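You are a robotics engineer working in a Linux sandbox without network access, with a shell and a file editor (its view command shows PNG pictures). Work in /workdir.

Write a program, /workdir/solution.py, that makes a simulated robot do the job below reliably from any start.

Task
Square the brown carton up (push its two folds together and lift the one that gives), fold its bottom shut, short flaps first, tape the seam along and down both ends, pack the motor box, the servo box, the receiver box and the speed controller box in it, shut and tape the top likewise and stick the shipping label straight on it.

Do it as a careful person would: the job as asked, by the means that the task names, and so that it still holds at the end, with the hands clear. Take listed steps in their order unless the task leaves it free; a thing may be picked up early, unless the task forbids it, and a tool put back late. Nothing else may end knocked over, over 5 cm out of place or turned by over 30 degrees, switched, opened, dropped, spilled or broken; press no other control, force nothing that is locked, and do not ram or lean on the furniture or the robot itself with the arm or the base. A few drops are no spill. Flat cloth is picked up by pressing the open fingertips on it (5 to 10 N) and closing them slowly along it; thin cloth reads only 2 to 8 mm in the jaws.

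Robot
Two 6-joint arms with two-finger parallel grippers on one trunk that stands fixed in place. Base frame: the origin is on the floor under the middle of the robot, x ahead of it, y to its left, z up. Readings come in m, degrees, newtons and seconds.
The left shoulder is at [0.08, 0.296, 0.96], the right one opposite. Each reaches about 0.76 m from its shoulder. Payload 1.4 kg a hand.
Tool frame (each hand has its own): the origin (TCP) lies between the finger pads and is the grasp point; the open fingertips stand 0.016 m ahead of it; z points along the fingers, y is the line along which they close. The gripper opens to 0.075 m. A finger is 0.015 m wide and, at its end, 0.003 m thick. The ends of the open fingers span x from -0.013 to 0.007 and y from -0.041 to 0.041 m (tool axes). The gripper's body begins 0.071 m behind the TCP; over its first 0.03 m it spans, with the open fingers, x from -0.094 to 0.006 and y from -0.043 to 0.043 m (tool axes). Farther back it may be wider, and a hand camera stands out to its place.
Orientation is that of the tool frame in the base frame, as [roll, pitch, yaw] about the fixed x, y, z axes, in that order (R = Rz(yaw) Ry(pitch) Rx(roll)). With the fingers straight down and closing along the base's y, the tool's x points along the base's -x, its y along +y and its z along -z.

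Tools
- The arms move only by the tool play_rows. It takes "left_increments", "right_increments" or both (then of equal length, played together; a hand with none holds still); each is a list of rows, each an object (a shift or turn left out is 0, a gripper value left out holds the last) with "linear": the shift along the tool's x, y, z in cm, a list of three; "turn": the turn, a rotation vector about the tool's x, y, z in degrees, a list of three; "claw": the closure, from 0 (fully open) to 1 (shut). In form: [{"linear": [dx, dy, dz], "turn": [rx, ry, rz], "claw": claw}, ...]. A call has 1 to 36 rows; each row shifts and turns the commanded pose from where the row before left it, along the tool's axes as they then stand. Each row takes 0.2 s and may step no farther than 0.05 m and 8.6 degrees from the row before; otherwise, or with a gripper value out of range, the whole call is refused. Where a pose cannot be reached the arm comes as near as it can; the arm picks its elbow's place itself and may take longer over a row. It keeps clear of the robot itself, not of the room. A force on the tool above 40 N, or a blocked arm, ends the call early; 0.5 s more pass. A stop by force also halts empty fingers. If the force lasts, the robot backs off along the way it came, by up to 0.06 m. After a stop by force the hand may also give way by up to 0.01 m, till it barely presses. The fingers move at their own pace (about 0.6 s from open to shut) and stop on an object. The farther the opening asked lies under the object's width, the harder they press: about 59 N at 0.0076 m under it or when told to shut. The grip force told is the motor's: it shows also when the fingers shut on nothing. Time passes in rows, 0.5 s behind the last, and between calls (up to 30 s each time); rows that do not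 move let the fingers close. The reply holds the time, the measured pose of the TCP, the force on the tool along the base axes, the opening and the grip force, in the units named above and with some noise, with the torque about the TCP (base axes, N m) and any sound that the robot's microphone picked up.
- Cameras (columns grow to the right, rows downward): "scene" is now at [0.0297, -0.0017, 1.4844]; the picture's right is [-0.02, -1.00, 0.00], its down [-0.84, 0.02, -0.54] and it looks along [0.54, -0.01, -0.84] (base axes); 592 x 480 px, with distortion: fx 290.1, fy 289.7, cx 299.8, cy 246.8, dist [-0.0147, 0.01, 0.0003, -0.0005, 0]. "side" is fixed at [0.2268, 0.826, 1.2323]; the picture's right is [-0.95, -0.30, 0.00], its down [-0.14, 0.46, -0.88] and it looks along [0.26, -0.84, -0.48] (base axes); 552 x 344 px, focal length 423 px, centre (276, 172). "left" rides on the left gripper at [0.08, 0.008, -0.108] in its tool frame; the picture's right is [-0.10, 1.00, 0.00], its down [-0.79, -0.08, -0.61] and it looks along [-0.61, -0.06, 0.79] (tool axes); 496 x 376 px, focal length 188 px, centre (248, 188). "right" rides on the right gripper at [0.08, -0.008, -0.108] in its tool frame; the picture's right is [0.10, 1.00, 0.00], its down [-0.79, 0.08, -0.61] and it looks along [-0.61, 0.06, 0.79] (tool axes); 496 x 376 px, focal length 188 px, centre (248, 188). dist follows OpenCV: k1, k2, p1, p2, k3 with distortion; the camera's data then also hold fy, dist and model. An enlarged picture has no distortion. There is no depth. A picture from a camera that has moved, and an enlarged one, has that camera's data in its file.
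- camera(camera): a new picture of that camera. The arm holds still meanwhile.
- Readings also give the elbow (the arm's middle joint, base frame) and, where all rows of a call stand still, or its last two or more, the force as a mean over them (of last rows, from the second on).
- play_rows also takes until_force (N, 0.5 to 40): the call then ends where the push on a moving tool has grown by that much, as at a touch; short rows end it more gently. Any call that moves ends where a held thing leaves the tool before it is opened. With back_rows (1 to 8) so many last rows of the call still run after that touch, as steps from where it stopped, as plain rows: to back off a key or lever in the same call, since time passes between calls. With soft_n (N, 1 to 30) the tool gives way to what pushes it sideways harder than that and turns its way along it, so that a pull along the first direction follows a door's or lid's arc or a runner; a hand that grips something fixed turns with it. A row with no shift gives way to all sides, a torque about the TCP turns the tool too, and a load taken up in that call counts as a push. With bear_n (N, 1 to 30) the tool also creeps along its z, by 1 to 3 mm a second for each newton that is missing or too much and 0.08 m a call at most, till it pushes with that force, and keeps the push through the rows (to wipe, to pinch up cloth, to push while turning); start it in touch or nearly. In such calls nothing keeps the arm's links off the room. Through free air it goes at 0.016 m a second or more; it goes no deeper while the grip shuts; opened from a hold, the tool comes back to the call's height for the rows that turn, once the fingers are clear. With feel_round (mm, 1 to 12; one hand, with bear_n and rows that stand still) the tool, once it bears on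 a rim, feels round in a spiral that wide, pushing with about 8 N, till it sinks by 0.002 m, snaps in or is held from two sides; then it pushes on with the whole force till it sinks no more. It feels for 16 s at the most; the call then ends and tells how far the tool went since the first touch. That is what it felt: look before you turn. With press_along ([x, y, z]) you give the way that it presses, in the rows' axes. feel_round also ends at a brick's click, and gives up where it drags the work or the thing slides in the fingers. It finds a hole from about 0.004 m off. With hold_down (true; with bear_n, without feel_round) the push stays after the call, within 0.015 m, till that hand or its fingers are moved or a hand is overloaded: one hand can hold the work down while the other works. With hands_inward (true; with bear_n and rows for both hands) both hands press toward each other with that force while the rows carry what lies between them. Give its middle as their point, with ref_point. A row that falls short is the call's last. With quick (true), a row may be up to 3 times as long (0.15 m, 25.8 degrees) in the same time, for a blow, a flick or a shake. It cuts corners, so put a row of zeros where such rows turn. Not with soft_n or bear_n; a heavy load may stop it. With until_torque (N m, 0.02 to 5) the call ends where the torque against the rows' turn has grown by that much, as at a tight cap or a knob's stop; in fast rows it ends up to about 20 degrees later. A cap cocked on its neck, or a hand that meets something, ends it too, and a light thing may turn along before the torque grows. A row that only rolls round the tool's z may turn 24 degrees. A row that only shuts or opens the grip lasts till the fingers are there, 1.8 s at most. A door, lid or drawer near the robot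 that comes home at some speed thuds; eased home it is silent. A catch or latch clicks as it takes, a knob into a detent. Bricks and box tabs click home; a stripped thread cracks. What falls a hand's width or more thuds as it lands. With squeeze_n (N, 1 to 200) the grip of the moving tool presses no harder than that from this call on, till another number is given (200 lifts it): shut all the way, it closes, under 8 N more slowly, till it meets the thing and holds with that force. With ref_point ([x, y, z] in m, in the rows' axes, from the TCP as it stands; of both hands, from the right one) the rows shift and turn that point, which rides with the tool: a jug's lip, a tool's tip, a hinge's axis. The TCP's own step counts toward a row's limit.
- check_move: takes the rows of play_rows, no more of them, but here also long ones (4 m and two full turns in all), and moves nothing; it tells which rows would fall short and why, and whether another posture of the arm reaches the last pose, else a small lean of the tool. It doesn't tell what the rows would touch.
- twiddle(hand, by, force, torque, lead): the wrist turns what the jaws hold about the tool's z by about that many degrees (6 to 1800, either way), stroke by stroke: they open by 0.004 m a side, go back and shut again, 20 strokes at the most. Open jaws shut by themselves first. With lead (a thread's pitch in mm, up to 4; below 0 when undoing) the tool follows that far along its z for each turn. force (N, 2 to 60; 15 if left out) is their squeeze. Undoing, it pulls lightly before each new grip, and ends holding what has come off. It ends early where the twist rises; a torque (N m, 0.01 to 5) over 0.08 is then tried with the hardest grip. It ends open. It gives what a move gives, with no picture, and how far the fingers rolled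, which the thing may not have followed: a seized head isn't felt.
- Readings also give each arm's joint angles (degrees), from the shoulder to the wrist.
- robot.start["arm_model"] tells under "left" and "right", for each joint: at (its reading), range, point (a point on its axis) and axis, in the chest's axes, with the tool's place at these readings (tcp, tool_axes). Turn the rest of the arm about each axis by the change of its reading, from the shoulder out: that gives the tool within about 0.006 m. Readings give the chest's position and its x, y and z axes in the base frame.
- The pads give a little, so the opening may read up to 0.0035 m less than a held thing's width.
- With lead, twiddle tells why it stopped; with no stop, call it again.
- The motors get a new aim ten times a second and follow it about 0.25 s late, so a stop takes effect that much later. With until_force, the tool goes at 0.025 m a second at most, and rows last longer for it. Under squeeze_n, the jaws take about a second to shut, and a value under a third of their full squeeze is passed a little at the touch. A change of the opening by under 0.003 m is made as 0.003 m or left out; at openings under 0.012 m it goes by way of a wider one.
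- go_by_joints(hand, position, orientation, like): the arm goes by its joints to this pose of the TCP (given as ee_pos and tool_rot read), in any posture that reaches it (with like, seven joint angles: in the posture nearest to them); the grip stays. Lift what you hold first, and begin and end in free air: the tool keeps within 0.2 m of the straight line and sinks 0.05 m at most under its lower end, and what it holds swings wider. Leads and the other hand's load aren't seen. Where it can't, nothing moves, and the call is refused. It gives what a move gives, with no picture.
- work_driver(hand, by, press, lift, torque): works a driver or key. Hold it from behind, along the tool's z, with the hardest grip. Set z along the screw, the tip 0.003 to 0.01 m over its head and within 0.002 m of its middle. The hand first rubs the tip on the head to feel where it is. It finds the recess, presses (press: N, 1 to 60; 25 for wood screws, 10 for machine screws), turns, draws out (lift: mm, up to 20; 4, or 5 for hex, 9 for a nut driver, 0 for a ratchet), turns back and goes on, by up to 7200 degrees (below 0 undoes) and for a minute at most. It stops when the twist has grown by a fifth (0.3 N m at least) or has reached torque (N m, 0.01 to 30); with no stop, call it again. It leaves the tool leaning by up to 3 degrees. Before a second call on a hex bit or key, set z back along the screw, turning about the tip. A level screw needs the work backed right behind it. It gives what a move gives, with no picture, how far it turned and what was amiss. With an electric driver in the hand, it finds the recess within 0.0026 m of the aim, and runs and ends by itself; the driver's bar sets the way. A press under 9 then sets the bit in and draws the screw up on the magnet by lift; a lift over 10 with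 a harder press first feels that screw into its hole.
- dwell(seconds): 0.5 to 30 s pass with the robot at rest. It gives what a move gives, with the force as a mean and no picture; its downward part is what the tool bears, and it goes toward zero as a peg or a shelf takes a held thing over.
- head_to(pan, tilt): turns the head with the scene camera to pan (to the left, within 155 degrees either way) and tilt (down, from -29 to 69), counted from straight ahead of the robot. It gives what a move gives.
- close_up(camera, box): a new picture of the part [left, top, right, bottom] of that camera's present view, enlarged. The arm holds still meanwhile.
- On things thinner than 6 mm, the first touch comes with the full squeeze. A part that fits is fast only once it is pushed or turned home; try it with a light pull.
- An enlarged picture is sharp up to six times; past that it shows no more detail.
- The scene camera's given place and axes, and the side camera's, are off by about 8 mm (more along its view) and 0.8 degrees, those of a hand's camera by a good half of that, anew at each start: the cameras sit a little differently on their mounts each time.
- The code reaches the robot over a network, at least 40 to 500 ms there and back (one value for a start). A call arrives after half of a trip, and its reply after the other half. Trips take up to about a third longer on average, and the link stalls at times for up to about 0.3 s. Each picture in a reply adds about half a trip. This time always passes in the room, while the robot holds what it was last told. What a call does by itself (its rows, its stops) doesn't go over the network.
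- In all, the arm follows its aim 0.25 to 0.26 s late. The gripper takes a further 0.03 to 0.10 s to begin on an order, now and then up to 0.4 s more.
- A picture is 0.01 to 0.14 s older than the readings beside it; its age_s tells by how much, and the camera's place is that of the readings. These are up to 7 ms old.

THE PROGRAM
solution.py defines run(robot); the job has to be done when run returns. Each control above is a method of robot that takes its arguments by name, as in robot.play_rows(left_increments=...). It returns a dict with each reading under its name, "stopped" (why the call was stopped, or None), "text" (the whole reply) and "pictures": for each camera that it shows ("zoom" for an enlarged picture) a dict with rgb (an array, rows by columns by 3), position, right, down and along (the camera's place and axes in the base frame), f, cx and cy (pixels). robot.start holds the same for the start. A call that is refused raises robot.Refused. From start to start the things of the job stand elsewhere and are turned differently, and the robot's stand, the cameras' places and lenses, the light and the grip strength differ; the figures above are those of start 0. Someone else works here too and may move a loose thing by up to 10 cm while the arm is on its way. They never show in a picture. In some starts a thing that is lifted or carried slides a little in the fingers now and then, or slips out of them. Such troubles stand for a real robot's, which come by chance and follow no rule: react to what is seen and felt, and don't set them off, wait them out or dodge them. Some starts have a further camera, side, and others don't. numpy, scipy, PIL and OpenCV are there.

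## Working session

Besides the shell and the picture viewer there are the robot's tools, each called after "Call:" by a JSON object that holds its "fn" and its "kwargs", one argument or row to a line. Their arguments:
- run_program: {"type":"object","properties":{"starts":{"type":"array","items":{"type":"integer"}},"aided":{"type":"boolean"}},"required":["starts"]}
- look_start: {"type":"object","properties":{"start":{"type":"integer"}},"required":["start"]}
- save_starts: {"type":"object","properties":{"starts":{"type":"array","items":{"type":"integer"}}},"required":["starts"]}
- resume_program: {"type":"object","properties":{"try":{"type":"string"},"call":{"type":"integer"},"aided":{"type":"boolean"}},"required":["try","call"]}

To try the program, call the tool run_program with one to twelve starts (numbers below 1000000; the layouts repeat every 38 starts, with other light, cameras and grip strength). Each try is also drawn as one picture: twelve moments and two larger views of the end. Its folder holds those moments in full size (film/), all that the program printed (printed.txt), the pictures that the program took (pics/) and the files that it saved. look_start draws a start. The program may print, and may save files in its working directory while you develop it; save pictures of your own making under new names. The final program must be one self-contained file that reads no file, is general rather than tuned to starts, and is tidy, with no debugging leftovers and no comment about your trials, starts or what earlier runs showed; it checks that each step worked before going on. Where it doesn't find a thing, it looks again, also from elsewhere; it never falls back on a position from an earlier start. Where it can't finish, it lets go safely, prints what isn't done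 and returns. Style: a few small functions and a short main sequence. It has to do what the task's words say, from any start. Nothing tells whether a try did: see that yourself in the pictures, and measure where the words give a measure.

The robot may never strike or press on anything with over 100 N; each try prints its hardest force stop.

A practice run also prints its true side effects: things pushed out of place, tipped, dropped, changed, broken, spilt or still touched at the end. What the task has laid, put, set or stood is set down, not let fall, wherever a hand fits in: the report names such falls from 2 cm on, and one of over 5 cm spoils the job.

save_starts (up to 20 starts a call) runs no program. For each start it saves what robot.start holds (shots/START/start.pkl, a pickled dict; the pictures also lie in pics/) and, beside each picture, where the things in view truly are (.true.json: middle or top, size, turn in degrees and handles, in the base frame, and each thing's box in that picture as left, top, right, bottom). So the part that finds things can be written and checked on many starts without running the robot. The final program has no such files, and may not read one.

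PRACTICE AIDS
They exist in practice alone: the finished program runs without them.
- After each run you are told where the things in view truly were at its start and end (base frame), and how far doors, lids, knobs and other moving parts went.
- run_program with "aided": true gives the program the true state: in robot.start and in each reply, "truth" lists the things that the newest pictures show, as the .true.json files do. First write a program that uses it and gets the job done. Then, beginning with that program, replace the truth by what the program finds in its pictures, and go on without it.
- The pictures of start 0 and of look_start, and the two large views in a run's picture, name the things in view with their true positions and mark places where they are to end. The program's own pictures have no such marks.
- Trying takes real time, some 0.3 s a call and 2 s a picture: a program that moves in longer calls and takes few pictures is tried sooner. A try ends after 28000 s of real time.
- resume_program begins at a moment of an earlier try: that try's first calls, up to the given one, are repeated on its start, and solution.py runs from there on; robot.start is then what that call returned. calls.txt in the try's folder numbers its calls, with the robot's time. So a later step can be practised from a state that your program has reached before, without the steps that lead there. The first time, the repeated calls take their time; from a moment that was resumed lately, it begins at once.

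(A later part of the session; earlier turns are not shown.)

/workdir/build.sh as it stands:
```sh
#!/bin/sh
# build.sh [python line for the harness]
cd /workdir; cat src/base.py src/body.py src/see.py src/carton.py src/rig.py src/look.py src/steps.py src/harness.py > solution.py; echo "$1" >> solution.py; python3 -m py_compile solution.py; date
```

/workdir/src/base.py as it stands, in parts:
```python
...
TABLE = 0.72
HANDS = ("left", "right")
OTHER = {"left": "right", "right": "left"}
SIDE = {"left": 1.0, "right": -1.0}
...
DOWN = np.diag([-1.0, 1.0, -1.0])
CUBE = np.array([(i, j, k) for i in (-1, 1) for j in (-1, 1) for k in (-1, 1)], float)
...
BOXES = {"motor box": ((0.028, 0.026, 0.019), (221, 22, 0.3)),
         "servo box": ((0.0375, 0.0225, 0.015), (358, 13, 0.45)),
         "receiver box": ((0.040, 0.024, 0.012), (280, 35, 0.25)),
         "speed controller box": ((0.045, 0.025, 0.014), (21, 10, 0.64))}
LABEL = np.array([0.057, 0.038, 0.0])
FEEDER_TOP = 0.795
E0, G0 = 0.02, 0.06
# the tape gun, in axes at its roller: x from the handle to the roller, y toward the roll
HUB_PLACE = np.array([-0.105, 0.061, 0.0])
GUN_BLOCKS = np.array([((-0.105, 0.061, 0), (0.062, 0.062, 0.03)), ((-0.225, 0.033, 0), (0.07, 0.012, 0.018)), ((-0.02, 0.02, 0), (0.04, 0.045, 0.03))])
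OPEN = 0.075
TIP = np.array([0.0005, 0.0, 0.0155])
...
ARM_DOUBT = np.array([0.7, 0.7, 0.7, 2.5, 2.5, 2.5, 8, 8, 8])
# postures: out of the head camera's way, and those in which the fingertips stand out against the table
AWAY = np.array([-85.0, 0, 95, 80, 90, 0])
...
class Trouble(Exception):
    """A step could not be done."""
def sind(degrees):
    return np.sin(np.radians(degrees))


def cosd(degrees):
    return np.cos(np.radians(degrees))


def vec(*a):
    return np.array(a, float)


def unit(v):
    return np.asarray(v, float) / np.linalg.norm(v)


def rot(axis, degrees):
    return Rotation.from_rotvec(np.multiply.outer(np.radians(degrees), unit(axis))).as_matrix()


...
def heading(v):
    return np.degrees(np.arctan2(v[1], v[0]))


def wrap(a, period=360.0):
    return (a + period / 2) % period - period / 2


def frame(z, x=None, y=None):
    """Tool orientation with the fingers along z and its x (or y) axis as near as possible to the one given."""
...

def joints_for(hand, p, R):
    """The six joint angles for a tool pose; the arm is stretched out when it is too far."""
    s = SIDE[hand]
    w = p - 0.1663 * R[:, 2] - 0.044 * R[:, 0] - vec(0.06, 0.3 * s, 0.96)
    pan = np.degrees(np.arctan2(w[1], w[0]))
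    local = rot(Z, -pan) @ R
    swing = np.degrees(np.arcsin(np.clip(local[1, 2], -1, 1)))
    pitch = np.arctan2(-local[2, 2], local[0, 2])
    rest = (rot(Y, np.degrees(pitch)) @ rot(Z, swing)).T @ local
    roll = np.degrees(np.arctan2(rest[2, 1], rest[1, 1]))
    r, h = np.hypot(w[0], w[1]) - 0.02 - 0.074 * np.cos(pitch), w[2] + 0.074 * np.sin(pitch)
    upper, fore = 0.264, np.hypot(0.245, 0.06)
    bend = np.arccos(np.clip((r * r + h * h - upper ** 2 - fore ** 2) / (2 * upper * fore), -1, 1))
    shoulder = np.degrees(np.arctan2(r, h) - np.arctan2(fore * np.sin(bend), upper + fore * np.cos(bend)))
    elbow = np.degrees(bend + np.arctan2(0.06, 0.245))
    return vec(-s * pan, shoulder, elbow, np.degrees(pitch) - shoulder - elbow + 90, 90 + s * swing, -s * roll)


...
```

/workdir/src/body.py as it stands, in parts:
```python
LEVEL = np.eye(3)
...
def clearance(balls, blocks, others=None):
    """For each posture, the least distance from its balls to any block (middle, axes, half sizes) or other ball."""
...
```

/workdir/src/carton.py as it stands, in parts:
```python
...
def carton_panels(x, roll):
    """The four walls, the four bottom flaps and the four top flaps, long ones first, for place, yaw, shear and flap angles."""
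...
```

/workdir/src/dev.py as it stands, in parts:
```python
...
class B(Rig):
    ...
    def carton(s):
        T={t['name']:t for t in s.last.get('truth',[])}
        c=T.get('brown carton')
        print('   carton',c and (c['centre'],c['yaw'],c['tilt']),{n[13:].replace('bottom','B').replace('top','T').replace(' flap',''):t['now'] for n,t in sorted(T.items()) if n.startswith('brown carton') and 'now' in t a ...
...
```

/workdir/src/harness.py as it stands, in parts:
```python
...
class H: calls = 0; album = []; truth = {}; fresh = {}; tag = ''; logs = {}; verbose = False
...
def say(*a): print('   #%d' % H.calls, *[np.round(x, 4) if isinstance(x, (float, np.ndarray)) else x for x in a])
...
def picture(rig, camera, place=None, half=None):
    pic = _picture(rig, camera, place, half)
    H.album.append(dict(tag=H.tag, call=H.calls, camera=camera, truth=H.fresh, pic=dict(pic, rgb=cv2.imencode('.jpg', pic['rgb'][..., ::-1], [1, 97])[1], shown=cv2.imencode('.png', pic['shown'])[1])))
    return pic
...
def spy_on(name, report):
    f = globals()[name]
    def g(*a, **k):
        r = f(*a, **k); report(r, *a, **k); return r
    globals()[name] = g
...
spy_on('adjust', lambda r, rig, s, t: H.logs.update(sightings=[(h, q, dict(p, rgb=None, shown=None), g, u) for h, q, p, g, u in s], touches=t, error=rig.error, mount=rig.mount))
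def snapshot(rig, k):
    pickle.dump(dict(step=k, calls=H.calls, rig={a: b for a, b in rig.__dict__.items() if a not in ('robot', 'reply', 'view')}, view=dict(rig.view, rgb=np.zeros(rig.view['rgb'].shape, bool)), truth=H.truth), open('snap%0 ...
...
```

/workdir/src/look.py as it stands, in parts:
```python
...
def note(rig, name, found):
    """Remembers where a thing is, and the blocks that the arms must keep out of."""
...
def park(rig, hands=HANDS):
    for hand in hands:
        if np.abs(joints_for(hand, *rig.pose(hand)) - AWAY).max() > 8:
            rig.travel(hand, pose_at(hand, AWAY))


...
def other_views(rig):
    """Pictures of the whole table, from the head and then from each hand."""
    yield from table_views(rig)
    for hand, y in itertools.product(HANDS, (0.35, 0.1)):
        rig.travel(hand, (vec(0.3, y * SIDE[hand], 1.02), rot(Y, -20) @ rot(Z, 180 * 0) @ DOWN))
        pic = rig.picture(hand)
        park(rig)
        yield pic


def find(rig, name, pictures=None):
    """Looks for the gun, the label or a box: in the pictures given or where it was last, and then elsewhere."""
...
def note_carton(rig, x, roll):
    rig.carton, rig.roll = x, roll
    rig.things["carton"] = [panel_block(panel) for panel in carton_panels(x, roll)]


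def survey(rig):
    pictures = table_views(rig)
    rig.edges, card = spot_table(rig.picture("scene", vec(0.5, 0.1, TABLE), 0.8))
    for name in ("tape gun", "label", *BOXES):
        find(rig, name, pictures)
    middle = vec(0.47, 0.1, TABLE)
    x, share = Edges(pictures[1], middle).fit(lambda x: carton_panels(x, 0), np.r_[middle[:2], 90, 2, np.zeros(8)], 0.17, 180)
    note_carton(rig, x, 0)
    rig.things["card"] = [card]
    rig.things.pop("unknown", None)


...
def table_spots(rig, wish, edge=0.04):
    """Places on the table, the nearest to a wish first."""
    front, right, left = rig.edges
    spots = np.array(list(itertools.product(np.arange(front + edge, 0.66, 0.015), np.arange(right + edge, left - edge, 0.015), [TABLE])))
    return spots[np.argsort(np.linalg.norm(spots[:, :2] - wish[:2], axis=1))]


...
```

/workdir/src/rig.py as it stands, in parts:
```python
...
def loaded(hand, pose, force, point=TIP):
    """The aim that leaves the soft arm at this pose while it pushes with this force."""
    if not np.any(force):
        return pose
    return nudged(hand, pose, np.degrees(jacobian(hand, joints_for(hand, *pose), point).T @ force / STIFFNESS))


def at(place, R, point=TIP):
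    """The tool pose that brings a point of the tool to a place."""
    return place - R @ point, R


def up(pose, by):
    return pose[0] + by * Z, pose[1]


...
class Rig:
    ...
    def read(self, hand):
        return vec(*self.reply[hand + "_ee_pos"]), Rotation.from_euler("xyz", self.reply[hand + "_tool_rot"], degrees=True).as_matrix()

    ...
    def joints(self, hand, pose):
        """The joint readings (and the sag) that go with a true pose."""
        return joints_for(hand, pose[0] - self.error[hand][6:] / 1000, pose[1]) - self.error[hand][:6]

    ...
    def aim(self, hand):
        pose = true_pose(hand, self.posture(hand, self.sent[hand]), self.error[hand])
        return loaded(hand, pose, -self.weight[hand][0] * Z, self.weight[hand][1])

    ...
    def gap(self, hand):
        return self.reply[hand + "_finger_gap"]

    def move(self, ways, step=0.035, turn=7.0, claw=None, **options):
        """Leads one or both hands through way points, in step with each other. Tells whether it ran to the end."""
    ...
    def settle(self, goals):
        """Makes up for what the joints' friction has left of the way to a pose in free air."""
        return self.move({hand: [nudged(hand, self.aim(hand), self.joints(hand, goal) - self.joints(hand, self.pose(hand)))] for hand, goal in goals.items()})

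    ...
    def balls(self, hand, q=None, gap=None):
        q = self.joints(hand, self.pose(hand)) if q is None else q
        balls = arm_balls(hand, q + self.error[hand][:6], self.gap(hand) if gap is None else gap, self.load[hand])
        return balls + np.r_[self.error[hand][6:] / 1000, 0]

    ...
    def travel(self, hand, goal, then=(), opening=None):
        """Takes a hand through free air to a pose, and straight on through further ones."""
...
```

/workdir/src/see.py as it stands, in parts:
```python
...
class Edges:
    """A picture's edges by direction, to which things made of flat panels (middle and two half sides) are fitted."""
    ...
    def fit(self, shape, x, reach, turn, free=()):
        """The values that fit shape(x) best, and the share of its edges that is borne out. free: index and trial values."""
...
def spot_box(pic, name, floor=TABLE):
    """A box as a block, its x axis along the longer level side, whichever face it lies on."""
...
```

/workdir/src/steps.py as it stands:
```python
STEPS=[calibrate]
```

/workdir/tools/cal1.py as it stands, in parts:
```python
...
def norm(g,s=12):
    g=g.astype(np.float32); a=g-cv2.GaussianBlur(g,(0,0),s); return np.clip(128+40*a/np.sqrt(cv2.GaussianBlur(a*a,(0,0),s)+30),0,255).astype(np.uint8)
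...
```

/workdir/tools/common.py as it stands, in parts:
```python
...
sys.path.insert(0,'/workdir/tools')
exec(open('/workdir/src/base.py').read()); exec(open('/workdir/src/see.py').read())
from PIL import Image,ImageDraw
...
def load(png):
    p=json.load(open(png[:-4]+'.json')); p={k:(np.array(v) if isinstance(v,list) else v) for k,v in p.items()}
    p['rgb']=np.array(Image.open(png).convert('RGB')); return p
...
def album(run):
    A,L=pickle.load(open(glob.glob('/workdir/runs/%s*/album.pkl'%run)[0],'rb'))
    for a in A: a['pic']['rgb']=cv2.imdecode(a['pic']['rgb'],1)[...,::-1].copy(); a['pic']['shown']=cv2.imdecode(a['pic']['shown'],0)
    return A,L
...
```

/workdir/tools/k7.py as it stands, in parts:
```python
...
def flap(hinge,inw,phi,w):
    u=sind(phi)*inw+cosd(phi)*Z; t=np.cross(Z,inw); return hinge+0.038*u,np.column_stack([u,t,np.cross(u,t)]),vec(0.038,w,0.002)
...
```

```bash
cd /workdir && python3 - <<'E'
s=open('src/base.py').read()
s=s.replace('''# postures: out of''','''# a usual working posture, and how far the tool then lies from its reading, in millimetres
USUAL, USUAL_SHIFT = np.array([14.0, 43, 92, 45, 90, 14]), np.array([2.0, 0, -1])
# postures: out of''')
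s=s.replace('''def joints_for(''','''def leaning(toward, tilt, roll):
    """Tool orientation with the fingers down and the wrist tilted toward a compass direction."""
    return rot(rot(Z, toward) @ Y, tilt) @ rot(Z, roll) @ DOWN


def joints_for(''')
open('src/base.py','w').write(s)

s=open('src/look.py').read()
s=s.replace("rot(Y, -20) @ rot(Z, 180 * 0) @ DOWN","rot(Y, -20) @ DOWN")
s=s.replace('''def survey(rig):''','''def fit_carton(rig, reach, turn, free=()):
    """The carton's values as the head camera shows it now, near those expected, and how well they are borne out."""
    place = vec(*rig.carton[:2], TABLE + 0.05)
    edges = Edges(rig.picture("scene", place, 0.26 + reach / 2), place)
    return edges.fit(lambda x: carton_panels(x, rig.roll), rig.carton, reach, turn, free)


def find_carton(rig, *free):
    """Looks at the carton with the arms out of the way. free: index and trial values of its shear or flaps."""
    park(rig)
    for reach, turn in ((0.05, 20), (0.15, 60)):
        x, share = fit_carton(rig, reach, turn, free)
        if share > SURE:
            note_carton(rig, x, rig.roll)
            return x
    raise Trouble("the carton does not stand as it should")


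def carton_stays(rig):
    x, share = fit_carton(rig, 0.11, 10)
    return share < SURE or np.linalg.norm(x[:2] - rig.carton[:2]) < 0.012


def survey(rig):''')
open('src/look.py','w').write(s)
s=open('src/base.py').read()
s=s.replace("E0, G0 = 0.02, 0.06","E0, G0, SURE = 0.02, 0.06, 0.04")
open('src/base.py','w').write(s)
E
cat > src/boxes.py <<'E'


def back_off(rig):
    """Takes both hands away from whatever they touch."""
    for hand in HANDS:
        p, R = rig.pose(hand)
        ways = [(p + d, R) for d in (0.05 * unit(Z - R[:, 2]), 0.04 * Z, -0.04 * R[:, 2])]
        if rig.room(hand)(rig.joints(hand, (p, R)))[0] < 0.02:
            rig.move({hand: [max(ways, key=lambda pose: rig.ease(hand, [pose]))]}, step=0.015)


def persist(rig, done, act, what, tries=4):
    """Acts till a thing is seen to be done."""
    for attempt in range(tries + 1):
        if done():
            return
        try:
            if attempt < tries:
                act()
        except Trouble as trouble:
            print("once more, since", trouble)
            let_go(rig)
    raise Trouble(what)


def let_go(rig):
    for hand in HANDS:
        if len(rig.load[hand]) and rig.gap(hand) > 0.005:
            p, R = rig.pose(hand)
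            rig.move({hand: [(p - Z * max(rig.balls(hand)[0, -len(rig.load[hand]):] @ (0, 0, 1, -1) - TABLE, key=lambda h: -h), R)]}, step=0.01, until_force=10)
            rig.grip(hand, min(rig.gap(hand) + 0.02, OPEN))
        rig.load[hand], rig.weight[hand] = (), (0.0, TIP)
    back_off(rig)


def must(rig, ways, **options):
    if not rig.move(ways, **options):
        raise Trouble("a hand was stopped")


def box_grip(block, lean, along=0.0, tilt=0.0):
    middle, axes, half = block
    return at(middle + (half[2] - 0.015) * Z + along * axes[:, 0], axes @ rot(X, tilt) @ rot(Y, -lean) @ DOWN)


def box_balls(block):
    middle, axes, half = block
    return np.column_stack([middle + np.vstack([CUBE, CUBE * (0, 1, 1)]) * (half - 0.01) @ axes.T, np.full(16, 0.012)])


def grip_ease(rig, hand, name, block, *way):
    pose = box_grip(block, *way)
    return rig.ease(hand, [up(pose, 0.002), up(pose, 0.03), up(pose, 0.07)], 2 * block[2][1] + 0.02, [name, OTHER[hand]])


def best_grip(rig, hand, name, block, ways=None):
    """The easiest way (heading, lean, offset, tilt) for a hand to take a box, or None."""
    middle, axes, half = block
    ways = ways or [(lean, 0.0, tilt) for tilt in (0, -10, 10, -20, 20, -30, 30) for lean in range(0, 61, 10)]
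    found = [(-1.0, None)]
    for way, turn in itertools.product(ways, (0, 180)):
        cost = abs(way[2]) / 40 + way[0] / 400
        if 1 - cost > max(score for score, _ in found):
            room = grip_ease(rig, hand, name, (middle, axes @ rot(Z, turn), half), *way)
            if room > 0.001:
                found.append((min(room / 0.007, 1) - cost, (heading(axes[:, 0]) + turn, *way)))
    return max(found, key=lambda f: f[0])[1]


def take_box(rig, hand, name, yaw, *way):
    """Picks a box up, after a last look with the hand's own camera."""
    middle, _, half = rig.seen[name]
    rig.travel(hand, up(box_grip((middle, rot(Z, yaw), half), *way), 0.07), opening=min(2 * half[1] + 0.024, OPEN))
    found = spot_box(rig.picture(hand, middle, 0.12), name, middle[2] - half[2])
    if found is None or np.linalg.norm(found[0] - middle) > 0.015:
        raise Trouble("the %s has been moved" % name)
    block = vec(*found[0][:2], middle[2]), rot(Z, yaw + wrap(heading(found[1][:, 0]) - yaw, 90)), half
    pose = box_grip(block, *way)
    must(rig, {hand: [up(pose, 0.04)]})
    rig.settle({hand: up(pose, 0.04)})
    must(rig, {hand: [up(rig.aim(hand), -0.04)]}, step=0.012)
    rig.grip(hand, 0)
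    rig.things.pop(name, None)
    held = box_grip(block, *way[:2])
    rig.load[hand] = np.column_stack([(box_balls(block)[:, :3] - held[0]) @ held[1], box_balls(block)[:, 3]])
    if abs(rig.gap(hand) - 2 * half[1]) > 0.009:
        raise Trouble("the %s is not in the fingers" % name)
    must(rig, {hand: [up(pose, 0.06)]}, step=0.02)


def release_box(rig, hand):
    rig.grip(hand, rig.gap(hand) + 0.011)
    rig.load[hand] = ()


def free_spots(rig, hand, name, wish, suits):
    """Blocks where the hand can set a box down with room round it, and the lean that it needs, the nearest to a wish first."""
    half = rig.seen[name][2]
    others = [block for other, parts in rig.things.items() if other not in (name, "table") for block in parts]
    for spot in table_spots(rig, wish, 0.035):
        if clearance(np.r_[spot + 0.02 * Z, half[1]][None], others) > 0.02:
            pan = heading(spot - vec(0.06, 0.3 * SIDE[hand], 0))
            for turn in (0, -30, 30, -60, 60):
                block = spot + half[2] * Z, rot(Z, pan + turn), half
                if clearance(box_balls(block), others) > 0.02 and suits(block):
                    yield block


def shift_box(rig, name, wishes):
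    """Moves a box on the table. wishes: a hand, where it would best put the box, and a test of the place, in the order preferred."""
    for hand, wish, suits in wishes:
        grip = best_grip(rig, hand, name, rig.seen[name])
        for block in free_spots(rig, hand, name, wish, suits) if grip else ():
            if grip_ease(rig, hand, name, block, grip[1]) > 0.004:
                park(rig, [OTHER[hand]])
                take_box(rig, hand, name, *grip)
                pose = box_grip(block, grip[1])
                rig.travel(hand, up(pose, 0.05))
                must(rig, {hand: [pose]}, step=0.012)
                release_box(rig, hand)
                rig.move({hand: [up(pose, 0.07)]}, step=0.025)
                return note(rig, name, block)


def station(rig):
    """Where the carton stands while it is shut and taped."""
    return vec(max(0.405, rig.edges[0] + 0.085), 0.03)


def flat_goal(rig):
    """The values of the flat carton where it can be squared with room for both hands."""
    def room(x):
        tips = min(rig.ease(hand, [pose], 0, ["table", "carton", OTHER[hand], *BOXES]) for hand, pose in fold_tips(x, 0.02).items())
        fixed = rig.things["feeder"] + rig.things["tape gun"] + rig.things["card"]
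        return min(tips, clearance(np.column_stack([flat_rim(x), np.zeros(len(flat_rim(x)))]), fixed), 0.02)
    goals = [np.r_[station(rig)[0] - 0.005, y, 90, rig.carton[3:]] for y in np.arange(0.08, -0.06, -0.01)]
    return max(goals, key=lambda x: room(x) + 0.01 * x[1])


def flat_rim(x):
    grid = np.array(list(itertools.product(np.linspace(-0.18, 0.18, 10), np.linspace(-0.127, 0.127, 8), [0])))
    return vec(x[0], x[1], TABLE + 0.004) + grid @ rot(Z, x[2]).T


def work_space(rig):
    """Blocks that the carton and the hands need on the table."""
    goal = flat_goal(rig)
    way = [rig.carton + (goal - rig.carton) * t for t in np.linspace(0.25, 1, 4)]
    blocks = [(vec(*x[:2], TABLE), rot(Z, x[2]), vec(0.19, 0.135, 0.1)) for x in way]
    blocks.append((vec(goal[0], goal[1] - 0.2, TABLE), LEVEL, vec(0.07, 0.075, 0.1)))
    return blocks + [(vec(*station(rig), TABLE), rot(Z, t), vec(0.175, 0.075, 0.1)) for t in (0, 45, 90, 135)]


def clear_table(rig):
    """Moves the boxes that are in the way, or that only the left hand reaches, to the right."""
    def in_reach(block, name, ways=None):
        return best_grip(rig, "right", name, block, ways or [(lean, 0.0, 0) for lean in (10, 30, 50)])

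    def aside(block):
        return clearance(box_balls(block), space) > 0

    def astray():
        park(rig)
        blocks = {name: find(rig, name) for name in BOXES}
        return [name for name, block in blocks.items() if not aside(block) or not best_grip(rig, "right", name, block)]

    def shift():
        for name in astray():
            if shift_box(rig, name, [("right", vec(0.36, -0.34), lambda block: aside(block) and in_reach(block, name)),
                                     ("left", vec(0.45, -0.2), lambda block: in_reach(block, name))]):
                return
    space = work_space(rig)
    persist(rig, lambda: not astray(), shift, "there is no room for the carton", 9)
E
cat > src/fold.py <<'E'


def stance(rig, height=TABLE):
    """The carton's middle at a height, the direction of its seam and the level direction to the right of that."""
    s = rot(Z, rig.carton[2]) @ X
    return vec(*rig.carton[:2], height), s, np.cross(s, Z)


def expect(rig, place=None, yaw=None, roll=None, angles={}):
    """Notes how the carton should stand after a move. angles: new values of shear and flaps by their index."""
    x = rig.carton.copy()
    x[:2], x[2] = x[:2] if place is None else place[:2], x[2] if yaw is None else yaw
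    x[list(angles)] = list(angles.values())
    note_carton(rig, x, rig.roll if roll is None else roll)


def come_to_carton(rig, poses, openings={}):
    """Takes both hands to poses near the carton, and makes sure that it is still there."""
    for hand in ("right", "left"):
        rig.travel(hand, poses[hand], opening=openings.get(hand, 0))
    if not carton_stays(rig):
        raise Trouble("the carton has been moved")


def drag_flat(rig, goal):
    """Slides the flat carton toward a goal under two fingertips."""
    start = rig.carton

    def tip(hand, spot, x, height=0.0, force=0 * Z):
        place = vec(*x[:2], TABLE + 0.009 + height) + rot(Z, x[2] - start[2]) @ spot
        return loaded(hand, at(place, leaning(125 * SIDE[hand], 38, 10 * SIDE[hand])), force)

    def ease(spots, end):
        poses = [{hand: tip(hand, spots[hand], x) for hand in HANDS} for x in (start, (start + end) / 2, end)]
        apart = min(clearance(rig.balls("left", rig.joints("left", p["left"]), 0), [], rig.balls("right", rig.joints("right", p["right"]), 0)[0])[0] for p in poses)
        return min(apart / 3, *[rig.ease(hand, [p[hand] for p in poses], 0, ["table", "carton", OTHER[hand]]) for hand in HANDS], 0.015)
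    pairs = [{hand: vec(-near, shift, 0) + 0.075 * SIDE[hand] * rot(Z, turn) @ Y for hand in HANDS}
             for near, shift, turn in itertools.product((0, 0.03, 0.06), (0, -0.04, 0.04), (0, -20, 20))]
    pairs = [spots for spots in pairs if (np.abs(np.array(list(spots.values())) @ rot(Z, start[2]))[:, :2] < (0.155, 0.105)).all()]
    spots, part = max(itertools.product(pairs, (1, 0.7, 0.45)), key=lambda c: ease(c[0], start + c[1] * (goal - start)) + 0.005 * c[1])
    end = start + part * (goal - start)
    come_to_carton(rig, {hand: tip(hand, spots[hand], start, 0.04) for hand in HANDS})
    pull = {hand: 3 * unit(tip(hand, spots[hand], end)[0] - tip(hand, spots[hand], start)[0]) - 9 * Z for hand in HANDS}
    expect(rig, end, end[2])
    must(rig, {hand: [tip(hand, spots[hand], start, 0.008), tip(hand, spots[hand], start, 0, -9 * Z)]
               + [tip(hand, spots[hand], start + t * (end - start), 0, pull[hand]) for t in np.linspace(0.1, 1, 7)]
               + [tip(hand, spots[hand], end, 0, -4 * Z), tip(hand, spots[hand], end, 0.04)] for hand in HANDS}, step=0.012)


def lay_straight(rig):
    def straight():
        x = find_carton(rig)
        return abs(x[0] - goal[0]) < 0.02 and abs(x[1] - goal[1]) < 0.015 and abs(x[2] - goal[2]) < 7
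    goal = flat_goal(rig)
    persist(rig, straight, lambda: drag_flat(rig, goal), "the flat carton does not come to lie straight", 6)


def fold_tips(x, off, height=0.0):
    """Poses of the shut fingertips so far outside the flat carton's two folds."""
    axes = rot(Z, x[2] - 90)
    return {hand: at(vec(*x[:2], TABLE + 0.0018 + height) + SIDE[hand] * (0.18 + off) * axes[:, 1], axes @ rot(X, tilt) @ DOWN)
            for hand, tilt in (("left", -40), ("right", 45))}


def push_folds(rig, higher):
    """Pushes the two folds together, lifts the right one, and leads it on past square so that the creases take a set."""
    middle, s, n = stance(rig)
    level = rot(Z, rig.carton[2] - 90) @ DOWN
    off = {"left": 0.007, "right": 0.02}
    come_to_carton(rig, {hand: fold_tips(rig.carton, off[hand], 0.035)[hand] for hand in HANDS})
    must(rig, {hand: [fold_tips(rig.carton, off[hand], height)[hand] for height in (0.008, -0.003)] for hand in HANDS}, step=0.005)
    floor = {hand: rig.tip(hand)[2] + 0.00013 * rig.force(hand)[2] for hand in HANDS}
    anchor = vec(*rig.tip("left")[:2], floor["left"])

    def right(angle, tilt, lift, force, beyond=0.0):
        place = anchor - (0.21 + 0.15 * cosd(angle) + beyond) * s + (0.15 * sind(angle) + floor["right"] - floor["left"] + lift) * Z
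        return loaded("right", at(place, rot(n, tilt) @ level), force)
    ways = {"left": [at(anchor, rot(n, -40) @ level)] * 2, "right": [right(0, 45, higher, 0 * Z, 0.027), right(0, 45, higher, 0 * Z)]}
    for angle, push, tilt, lift in ((2, 8, 45, 0), (2, 16, 48, 0.015), (5, 20, 52, 0.025), (15, 17, 55, 0.02), (30, 11, 55, 0.015), (45, 7, 55, 0.015),
                                    (60, 5, 55, 0.01), (75, 4, 50, 0.005), (90, 4, 45, 0), (100, 4, 40, -0.003)):
        force = push * unit((0.21 + 0.15 * cosd(angle)) * s - (0.15 * sind(angle) + lift) * Z)
        ways["left"].append(loaded("left", ways["left"][0], -force * (1, 1, 0.5)))
        ways["right"].append(right(angle, tilt, lift + higher - 0.0052, force))
    expect(rig, middle + 0.07 * s, angles={3: 85})
    must(rig, ways, step=0.008)
    must(rig, {"right": [right(100, 35, 0.002, 3 * s - 8 * Z, 0.006)]}, step=0.004)
    must(rig, {"left": [at(anchor + 0.04 * s + 0.03 * Z, rot(n, -40) @ level), at(anchor + 0.13 * s + 0.13 * Z, rot(n, -10) @ level)]})
    must(rig, {"right": [right(angle, 35, 0.002, 3 * s - 8 * Z, 0.006) for angle in (110, 120, 130, 142)]}, step=0.008)
    rig.reply = rig.robot.dwell(seconds=15)
    must(rig, {"right": [right(angle, 35, 0.005, -8 * Z, 0.006) for angle in range(140, 79, -10)] + [right(80, 35, 0.04, 0 * Z, 0.02)]}, step=0.012)


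def rack(rig, last):
    """Leads the upper wall over to an angle under one fingertip, holds it there and lets it come back."""
    middle, s, _ = stance(rig)
    first = rig.carton[3]

    def top(angle, height=0.0, force=0 * Z):
        place = middle + (0.075 * cosd(first) - 0.06 - 0.15 * cosd(angle)) * s + (0.15 * sind(angle) + 0.007 + height) * Z
        return loaded("right", at(place, rot(-np.cross(Z, s), 20) @ rot(Z, rig.carton[2] - 90) @ DOWN), force)
    rig.travel("right", top(first, 0.04), opening=0)
    must(rig, {"right": [top(angle, 0, 2 * np.sign(last - first) * s - 8 * Z) for angle in np.linspace(first, last, 9)]}, step=0.008)
    rig.reply = rig.robot.dwell(seconds=15)
    must(rig, {"right": [top(angle, 0.002, -8 * Z) for angle in np.linspace(last, 88, 8)] + [top(88, 0.04)]}, step=0.01)


def square_up(rig):
    heights, angles = iter((0.0045, 0.003, 0.0055, 0.004, 0.002)), iter(range(146, 170, 5))

    def act():
        if rig.carton[3] < 60:
            push_folds(rig, next(heights))
        else:
            rack(rig, next(angles))
    persist(rig, lambda: find_carton(rig, (3, np.arange(2, 110, 2)))[3] > 83, act, "the carton does not square up", 5)


def wall_tip(hand, place, yaw, off=0.0, force=0.0):
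    out = SIDE[hand] * rot(Z, yaw) @ X
    return loaded(hand, at(place + (0.1126 + off) * out, leaning(105 * SIDE[hand], 45, 20)), -force * out)


def carry(rig, way):
    """Takes the carton by its end walls between two fingertips, on which it can turn, and leads them through places and yaws."""
    come_to_carton(rig, {hand: up(wall_tip(hand, *way[0], 0.03), 0.02) for hand in HANDS})
    must(rig, {hand: [wall_tip(hand, *way[0], 0.012), wall_tip(hand, *way[0]), wall_tip(hand, *way[0], 0, 15)] for hand in HANDS}, step=0.006)
    must(rig, {hand: [wall_tip(hand, *step, 0, 15) for step in way[1:]] + [wall_tip(hand, *way[-1]), up(wall_tip(hand, *way[-1], 0.025), 0.01)] for hand in HANDS}, step=0.012)


def slide_way(start, yaw, goal, goal_yaw):
    return [(start + (vec(*goal[:2], start[2]) - start) * t, yaw + (goal_yaw - yaw) * t) for t in np.linspace(0, 1, 7)]


def move_carton(rig, goal, yaw, slack=0.012, twist=4):
    """Slides and turns the standing carton to a place."""
    def there():
        x = find_carton(rig)
        return np.linalg.norm(x[:2] - goal) < slack and abs(x[2] - yaw) < twist

    def act():
        carry(rig, slide_way(stance(rig, HINGE[rig.roll] - 0.025)[0], rig.carton[2], goal, yaw))
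        expect(rig, goal, yaw)
    persist(rig, there, act, "the carton does not come to its place")


def tip_over(rig, goal):
    """Rolls the carton a quarter turn away from the robot, over its far edge, and slides it to a place."""
    near, high, depth, tall = {0: (0.037, 0.0935, 0.1265, 0.0785), 90: (0.055, 0.155, 0.0785, 0.1265), 180: (0.035, 0.0865, 0.0525, 0.0785)}[rig.roll]
    middle, s, n = stance(rig, TABLE + high)
    back, foot = near + depth, max(0.33, rig.edges[0] + 0.03)
    way = [(middle - near * n, rig.carton[2])]
    if abs(rig.carton[2] - 90) > 15:
        way = slide_way(*way[0], vec(foot + 0.01, goal[1]), 90)
    (start, yaw), balance = way[-1], np.degrees(np.arctan2(back, high))
    arc = [vec(foot + high * sind(t) - back * cosd(t), goal[1], TABLE + high * cosd(t) + back * sind(t))
           for t in np.r_[np.linspace(0, balance, 5)[1:], np.linspace(balance, 90, 5)[1:]]]
    way += [(vec(*(start + (arc[3] - start) * t)[:2], p[2]), yaw + (90 - yaw) * t) for t, p in zip(np.linspace(0.25, 1, 4), arc)]
    way += [(p, 90) for p in arc[4:]] + [(arc[-1] - 0.004 * Z, 90), (vec(goal[0] + high - tall, goal[1], arc[-1][2]), 90)]
    carry(rig, way)
    expect(rig, goal, 90, rig.roll + 90)


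def stand_up(rig):
    tip_over(rig, station(rig))
    find_carton(rig)


def flap_spot(hinge, inward, angle, radius, off):
    """A place so far along a flap that is folded in by an angle, and so far off its outer face."""
    return hinge + radius * (sind(angle) * inward + cosd(angle) * Z) + off * (sind(angle) * Z - cosd(angle) * inward)


def short_tips(rig, *steps):
    """Poses of both hands' open fingers at the short flaps. steps: angle, lean, radius and distance from the flap."""
    top, s, _ = stance(rig, HINGE[rig.roll] - 0.0035)
    return {hand: [at(flap_spot(top - 0.105 * inward, inward, angle, radius, off), frame(inward * sind(lean) - Z * cosd(lean), x=-inward))
                   for angle, lean, radius, off in steps] for hand in HANDS for inward in [-SIDE[hand] * s]}


def first_of(ways):
    return {hand: way[0] for hand, way in ways.items()}


def flap_angles(rig, kind, low, high):
    """Looks at the upper pair of long (0) or short (2) flaps and tells their angles."""
    first = (4 if rig.roll == 90 else 8) + kind
    return find_carton(rig, *[(k, np.arange(low, high, 3.0)) for k in (first, first + 1)])[first:first + 2]


def expect_flaps(rig, kind, angle):
    first = (4 if rig.roll == 90 else 8) + kind
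    expect(rig, angles={first: angle, first + 1: angle})


def fold_short_flaps(rig):
    """Folds both short flaps in, far past level, and holds them there till they stay about level."""
    def act():
        least = rig.carton[[6, 7] if rig.roll == 90 else [10, 11]].min()
        under = [(-80, 40, 0.115, 0.01), (-80, 40, 0.075, 0.01), (-70, 40, 0.065, 0.012)] if least < -25 else [(least, 40, 0.066, 0.03)]
        fold = [(angle, 40, 0.058, 0.006) for angle in (-45, -20, 0, 20, 45, 70, 90) if angle > least - 6]
        over = [(110, 40, 0.058), (125, 36, 0.055)] + ([(150, 28, 0.05), (158, 18, 0.05)] if rig.roll == 90 else [(140, 30, 0.05), (152, 24, 0.05)])
        come_to_carton(rig, first_of(short_tips(rig, *under)), {hand: OPEN for hand in HANDS})
        must(rig, short_tips(rig, *under, *fold[:1]), step=0.02)
        expect_flaps(rig, 2, 86)
        must(rig, short_tips(rig, *fold[1:]), step=0.04)
        must(rig, short_tips(rig, *[(*step, 0.006) for step in over]), step=0.015)
        rig.reply = rig.robot.dwell(seconds=15)
        must(rig, short_tips(rig, *[(*step, 0.012) for step in over[::-1]], (90, 40, 0.058, 0.012), (65, 40, 0.058, 0.012), (30, 40, 0.07, 0.04)), step=0.02)
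    persist(rig, lambda: flap_angles(rig, 2, -75, 110).min() > 78, act, "the short flaps do not stay down", 3)


def spread_short_flaps(rig):
    """Bends the short top flaps outward, so that a hand can get in."""
    def act():
        least = rig.carton[10:].max()
        inside = short_tips(rig, (least, 40, 0.058, -0.034))
        come_to_carton(rig, {hand: up(way[0], 0.035) for hand, way in inside.items()}, {hand: OPEN for hand in HANDS})
        steps = [(angle, 40, 0.058, off) for angle, off in ((0, -0.022), (-20, -0.014), (-40, -0.008), (-60, -0.005), (-80, -0.005), (-100, -0.005), (-112, -0.005))]
        must(rig, {hand: inside[hand] + way for hand, way in short_tips(rig, *[step for step in steps if step[0] < least + 10]).items()}, step=0.015)
        expect_flaps(rig, 2, -62)
        rig.reply = rig.robot.dwell(seconds=3)
        must(rig, short_tips(rig, *[(angle, 40, 0.058, -0.008) for angle in (-100, -80, -60)], (-55, 40, 0.058, -0.04)), step=0.02)
    persist(rig, lambda: flap_angles(rig, 2, -90, 30).max() < -48, act, "the top flaps do not stay open", 3)


def crease_long_flaps(rig):
    """Folds each long flap down while the other hand steadies the carton. They spring back about half way."""
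    top, s, n = stance(rig, HINGE[rig.roll])
    lean = rot(Z, -120) @ s
    tools = {"left": frame(n * sind(25) - Z * cosd(25), x=-s), "right": frame(-lean * sind(55) - Z * cosd(55), x=lean)}
    points = {"left": TIP + 0.039 * np.sign(tools["left"][:, 1] @ n) * Y, "right": TIP}

    def tip(hand, angle, radius=0.061, off=0.004, push=0.0, down=0.0):
        inward = SIDE[hand] * n
        return loaded(hand, at(flap_spot(top - 0.0768 * inward, inward, angle, radius, off), tools[hand], points[hand]), push * inward - down * Z, points[hand])
    arc = ((8, 3.5, 0), (24, 5.5, 1), (40, 5, 3), (58, 3, 4.5), (75, 1.5, 6))
    come_to_carton(rig, {hand: tip(hand, 0, 0.07, 0.038) for hand in HANDS}, {"left": OPEN})
    must(rig, {hand: [tip(hand, 0, radius, 0.02), tip(hand, 0, radius)] for hand, radius in (("left", 0.061), ("right", 0.028))}, step=0.02)
    expect_flaps(rig, 0, 55)
    must(rig, {"left": [tip("left", angle, push=push, down=down) for angle, push, down in arc] + [tip("left", 90, 0.066, down=10)],
               "right": [tip("right", 0, 0.028, push=push) for _, push, _ in arc] + [tip("right", 0, 0.028)]}, step=0.04)
    must(rig, {"right": [tip("right", 0, 0.028, 0.012), tip("right", 0, off=0.012), tip("right", 0)]}, step=0.02)
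    must(rig, {"right": [tip("right", angle, push=push, down=down) for angle, push, down in arc] + [tip("right", 90, 0.056, down=7)],
               "left": [tip("left", 90, 0.066, push=push, down=10) for _, push, _ in arc] + [tip("left", 90, 0.066, down=7)]}, step=0.04)
    rig.reply = rig.robot.dwell(seconds=10)
    must(rig, {hand: [up(rig.pose(hand), 0.075)] for hand in HANDS})


def fold_long_flaps(rig):
    move_carton(rig, station(rig), SEAM)
    persist(rig, lambda: flap_angles(rig, 0, -15, 90).min() > 38, lambda: crease_long_flaps(rig), "the long flaps do not fold", 3)
E
python3 - <<'E'
s=open('/workdir/src/base.py').read()
s=s.replace('''FEEDER_TOP = 0.795
''','''FEEDER_TOP = 0.795
# the height of the upper long flaps' hinges, bottom up (roll 90) and upright (270), and the seam's heading for taping
HINGE, SEAM = {90: 0.897, 270: 0.823}, 39.0
''')
open('/workdir/src/base.py','w').write(s)
s=open('/workdir/src/harness.py').read()
s=s.replace('''def snapshot(''','''def true_carton():
    T = {n[13:]: t for n, t in H.fresh.items() if n.startswith('brown carton')}
    try:
        A = [np.array(T[n]['axis']) * k for n, k in (('back bottom flap', 1), ('front top flap', 1), ('front bottom flap', -1), ('back top flap', -1)) if n in T]
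        Bb = [-np.array(T[n]['axis']) for n in ('left wall', 'right wall', 'back wall') if n in T]
        a = unit(np.mean(A, 0)); bb = np.mean(Bb, 0) if Bb else Z * np.sign(T['inside']['top'][2] - T['']['centre'][2]); bb = unit(bb - (bb @ a) * a); n = np.cross(a, bb)
        th = ([T[k]['now'] for k in ('left wall', 'right wall') if k in T] + [180 - T[k]['now'] for k in ('back wall',) if k in T] + [90])[0]
        c = np.array(T['']['centre']) + (0.0018 + 0.075 * sind(th)) * n + 0.075 * cosd(th) * a
        return np.r_[c[:2], heading(-a) % 360, th, [T.get('%s %s flap' % (w, e), {}).get('now', np.nan) for e in ('bottom', 'top') for w in ('front', 'back', 'right', 'left')]], c[2], np.degrees(np.arctan2(-bb[2], -bb @ np.cross(a, Z)))
    except Exception: return None
def ints(v): return ' '.join('?' if np.isnan(a) else '%d' % round(a) for a in v)
def r_fit(r, rig, reach, turn, free=()):
    x, share = r; t = true_carton(); H.album[-1].update(expect=rig.carton.copy(), roll=rig.roll, fit=x, true=t, args=(reach, turn, free))
    if reach == 0.11 and share > SURE and np.linalg.norm(x[:2] - rig.carton[:2]) < 0.008: return
    say('carton' if reach != 0.11 else 'stays?', 'r%d' % rig.roll, ints(x[:4] * (1000, 1000, 1, 1)), '|', ints(x[[k for k, _ in free if k > 3]]), 'share %.2f' % share,
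        *(['err', ints((x - t[0])[:4] * (1000, 1000, 1, 1)), 'flaps', ints(t[0][4:]), 'z %d roll %d' % (1000 * t[1], t[2])] if t else []))
spy_on('fit_carton', r_fit)
def snapshot(''')
open('/workdir/src/harness.py','w').write(s)
E
sed -i 's#src/look.py src/steps.py#src/look.py src/boxes.py src/fold.py src/tape.py src/steps.py#' build.sh; touch src/tape.py
echo "

STEPS=[calibrate, clear_table, lay_straight, square_up, stand_up, fold_short_flaps, fold_long_flaps]" > src/steps.py; ./build.sh ""
```

```text
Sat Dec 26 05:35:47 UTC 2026
```

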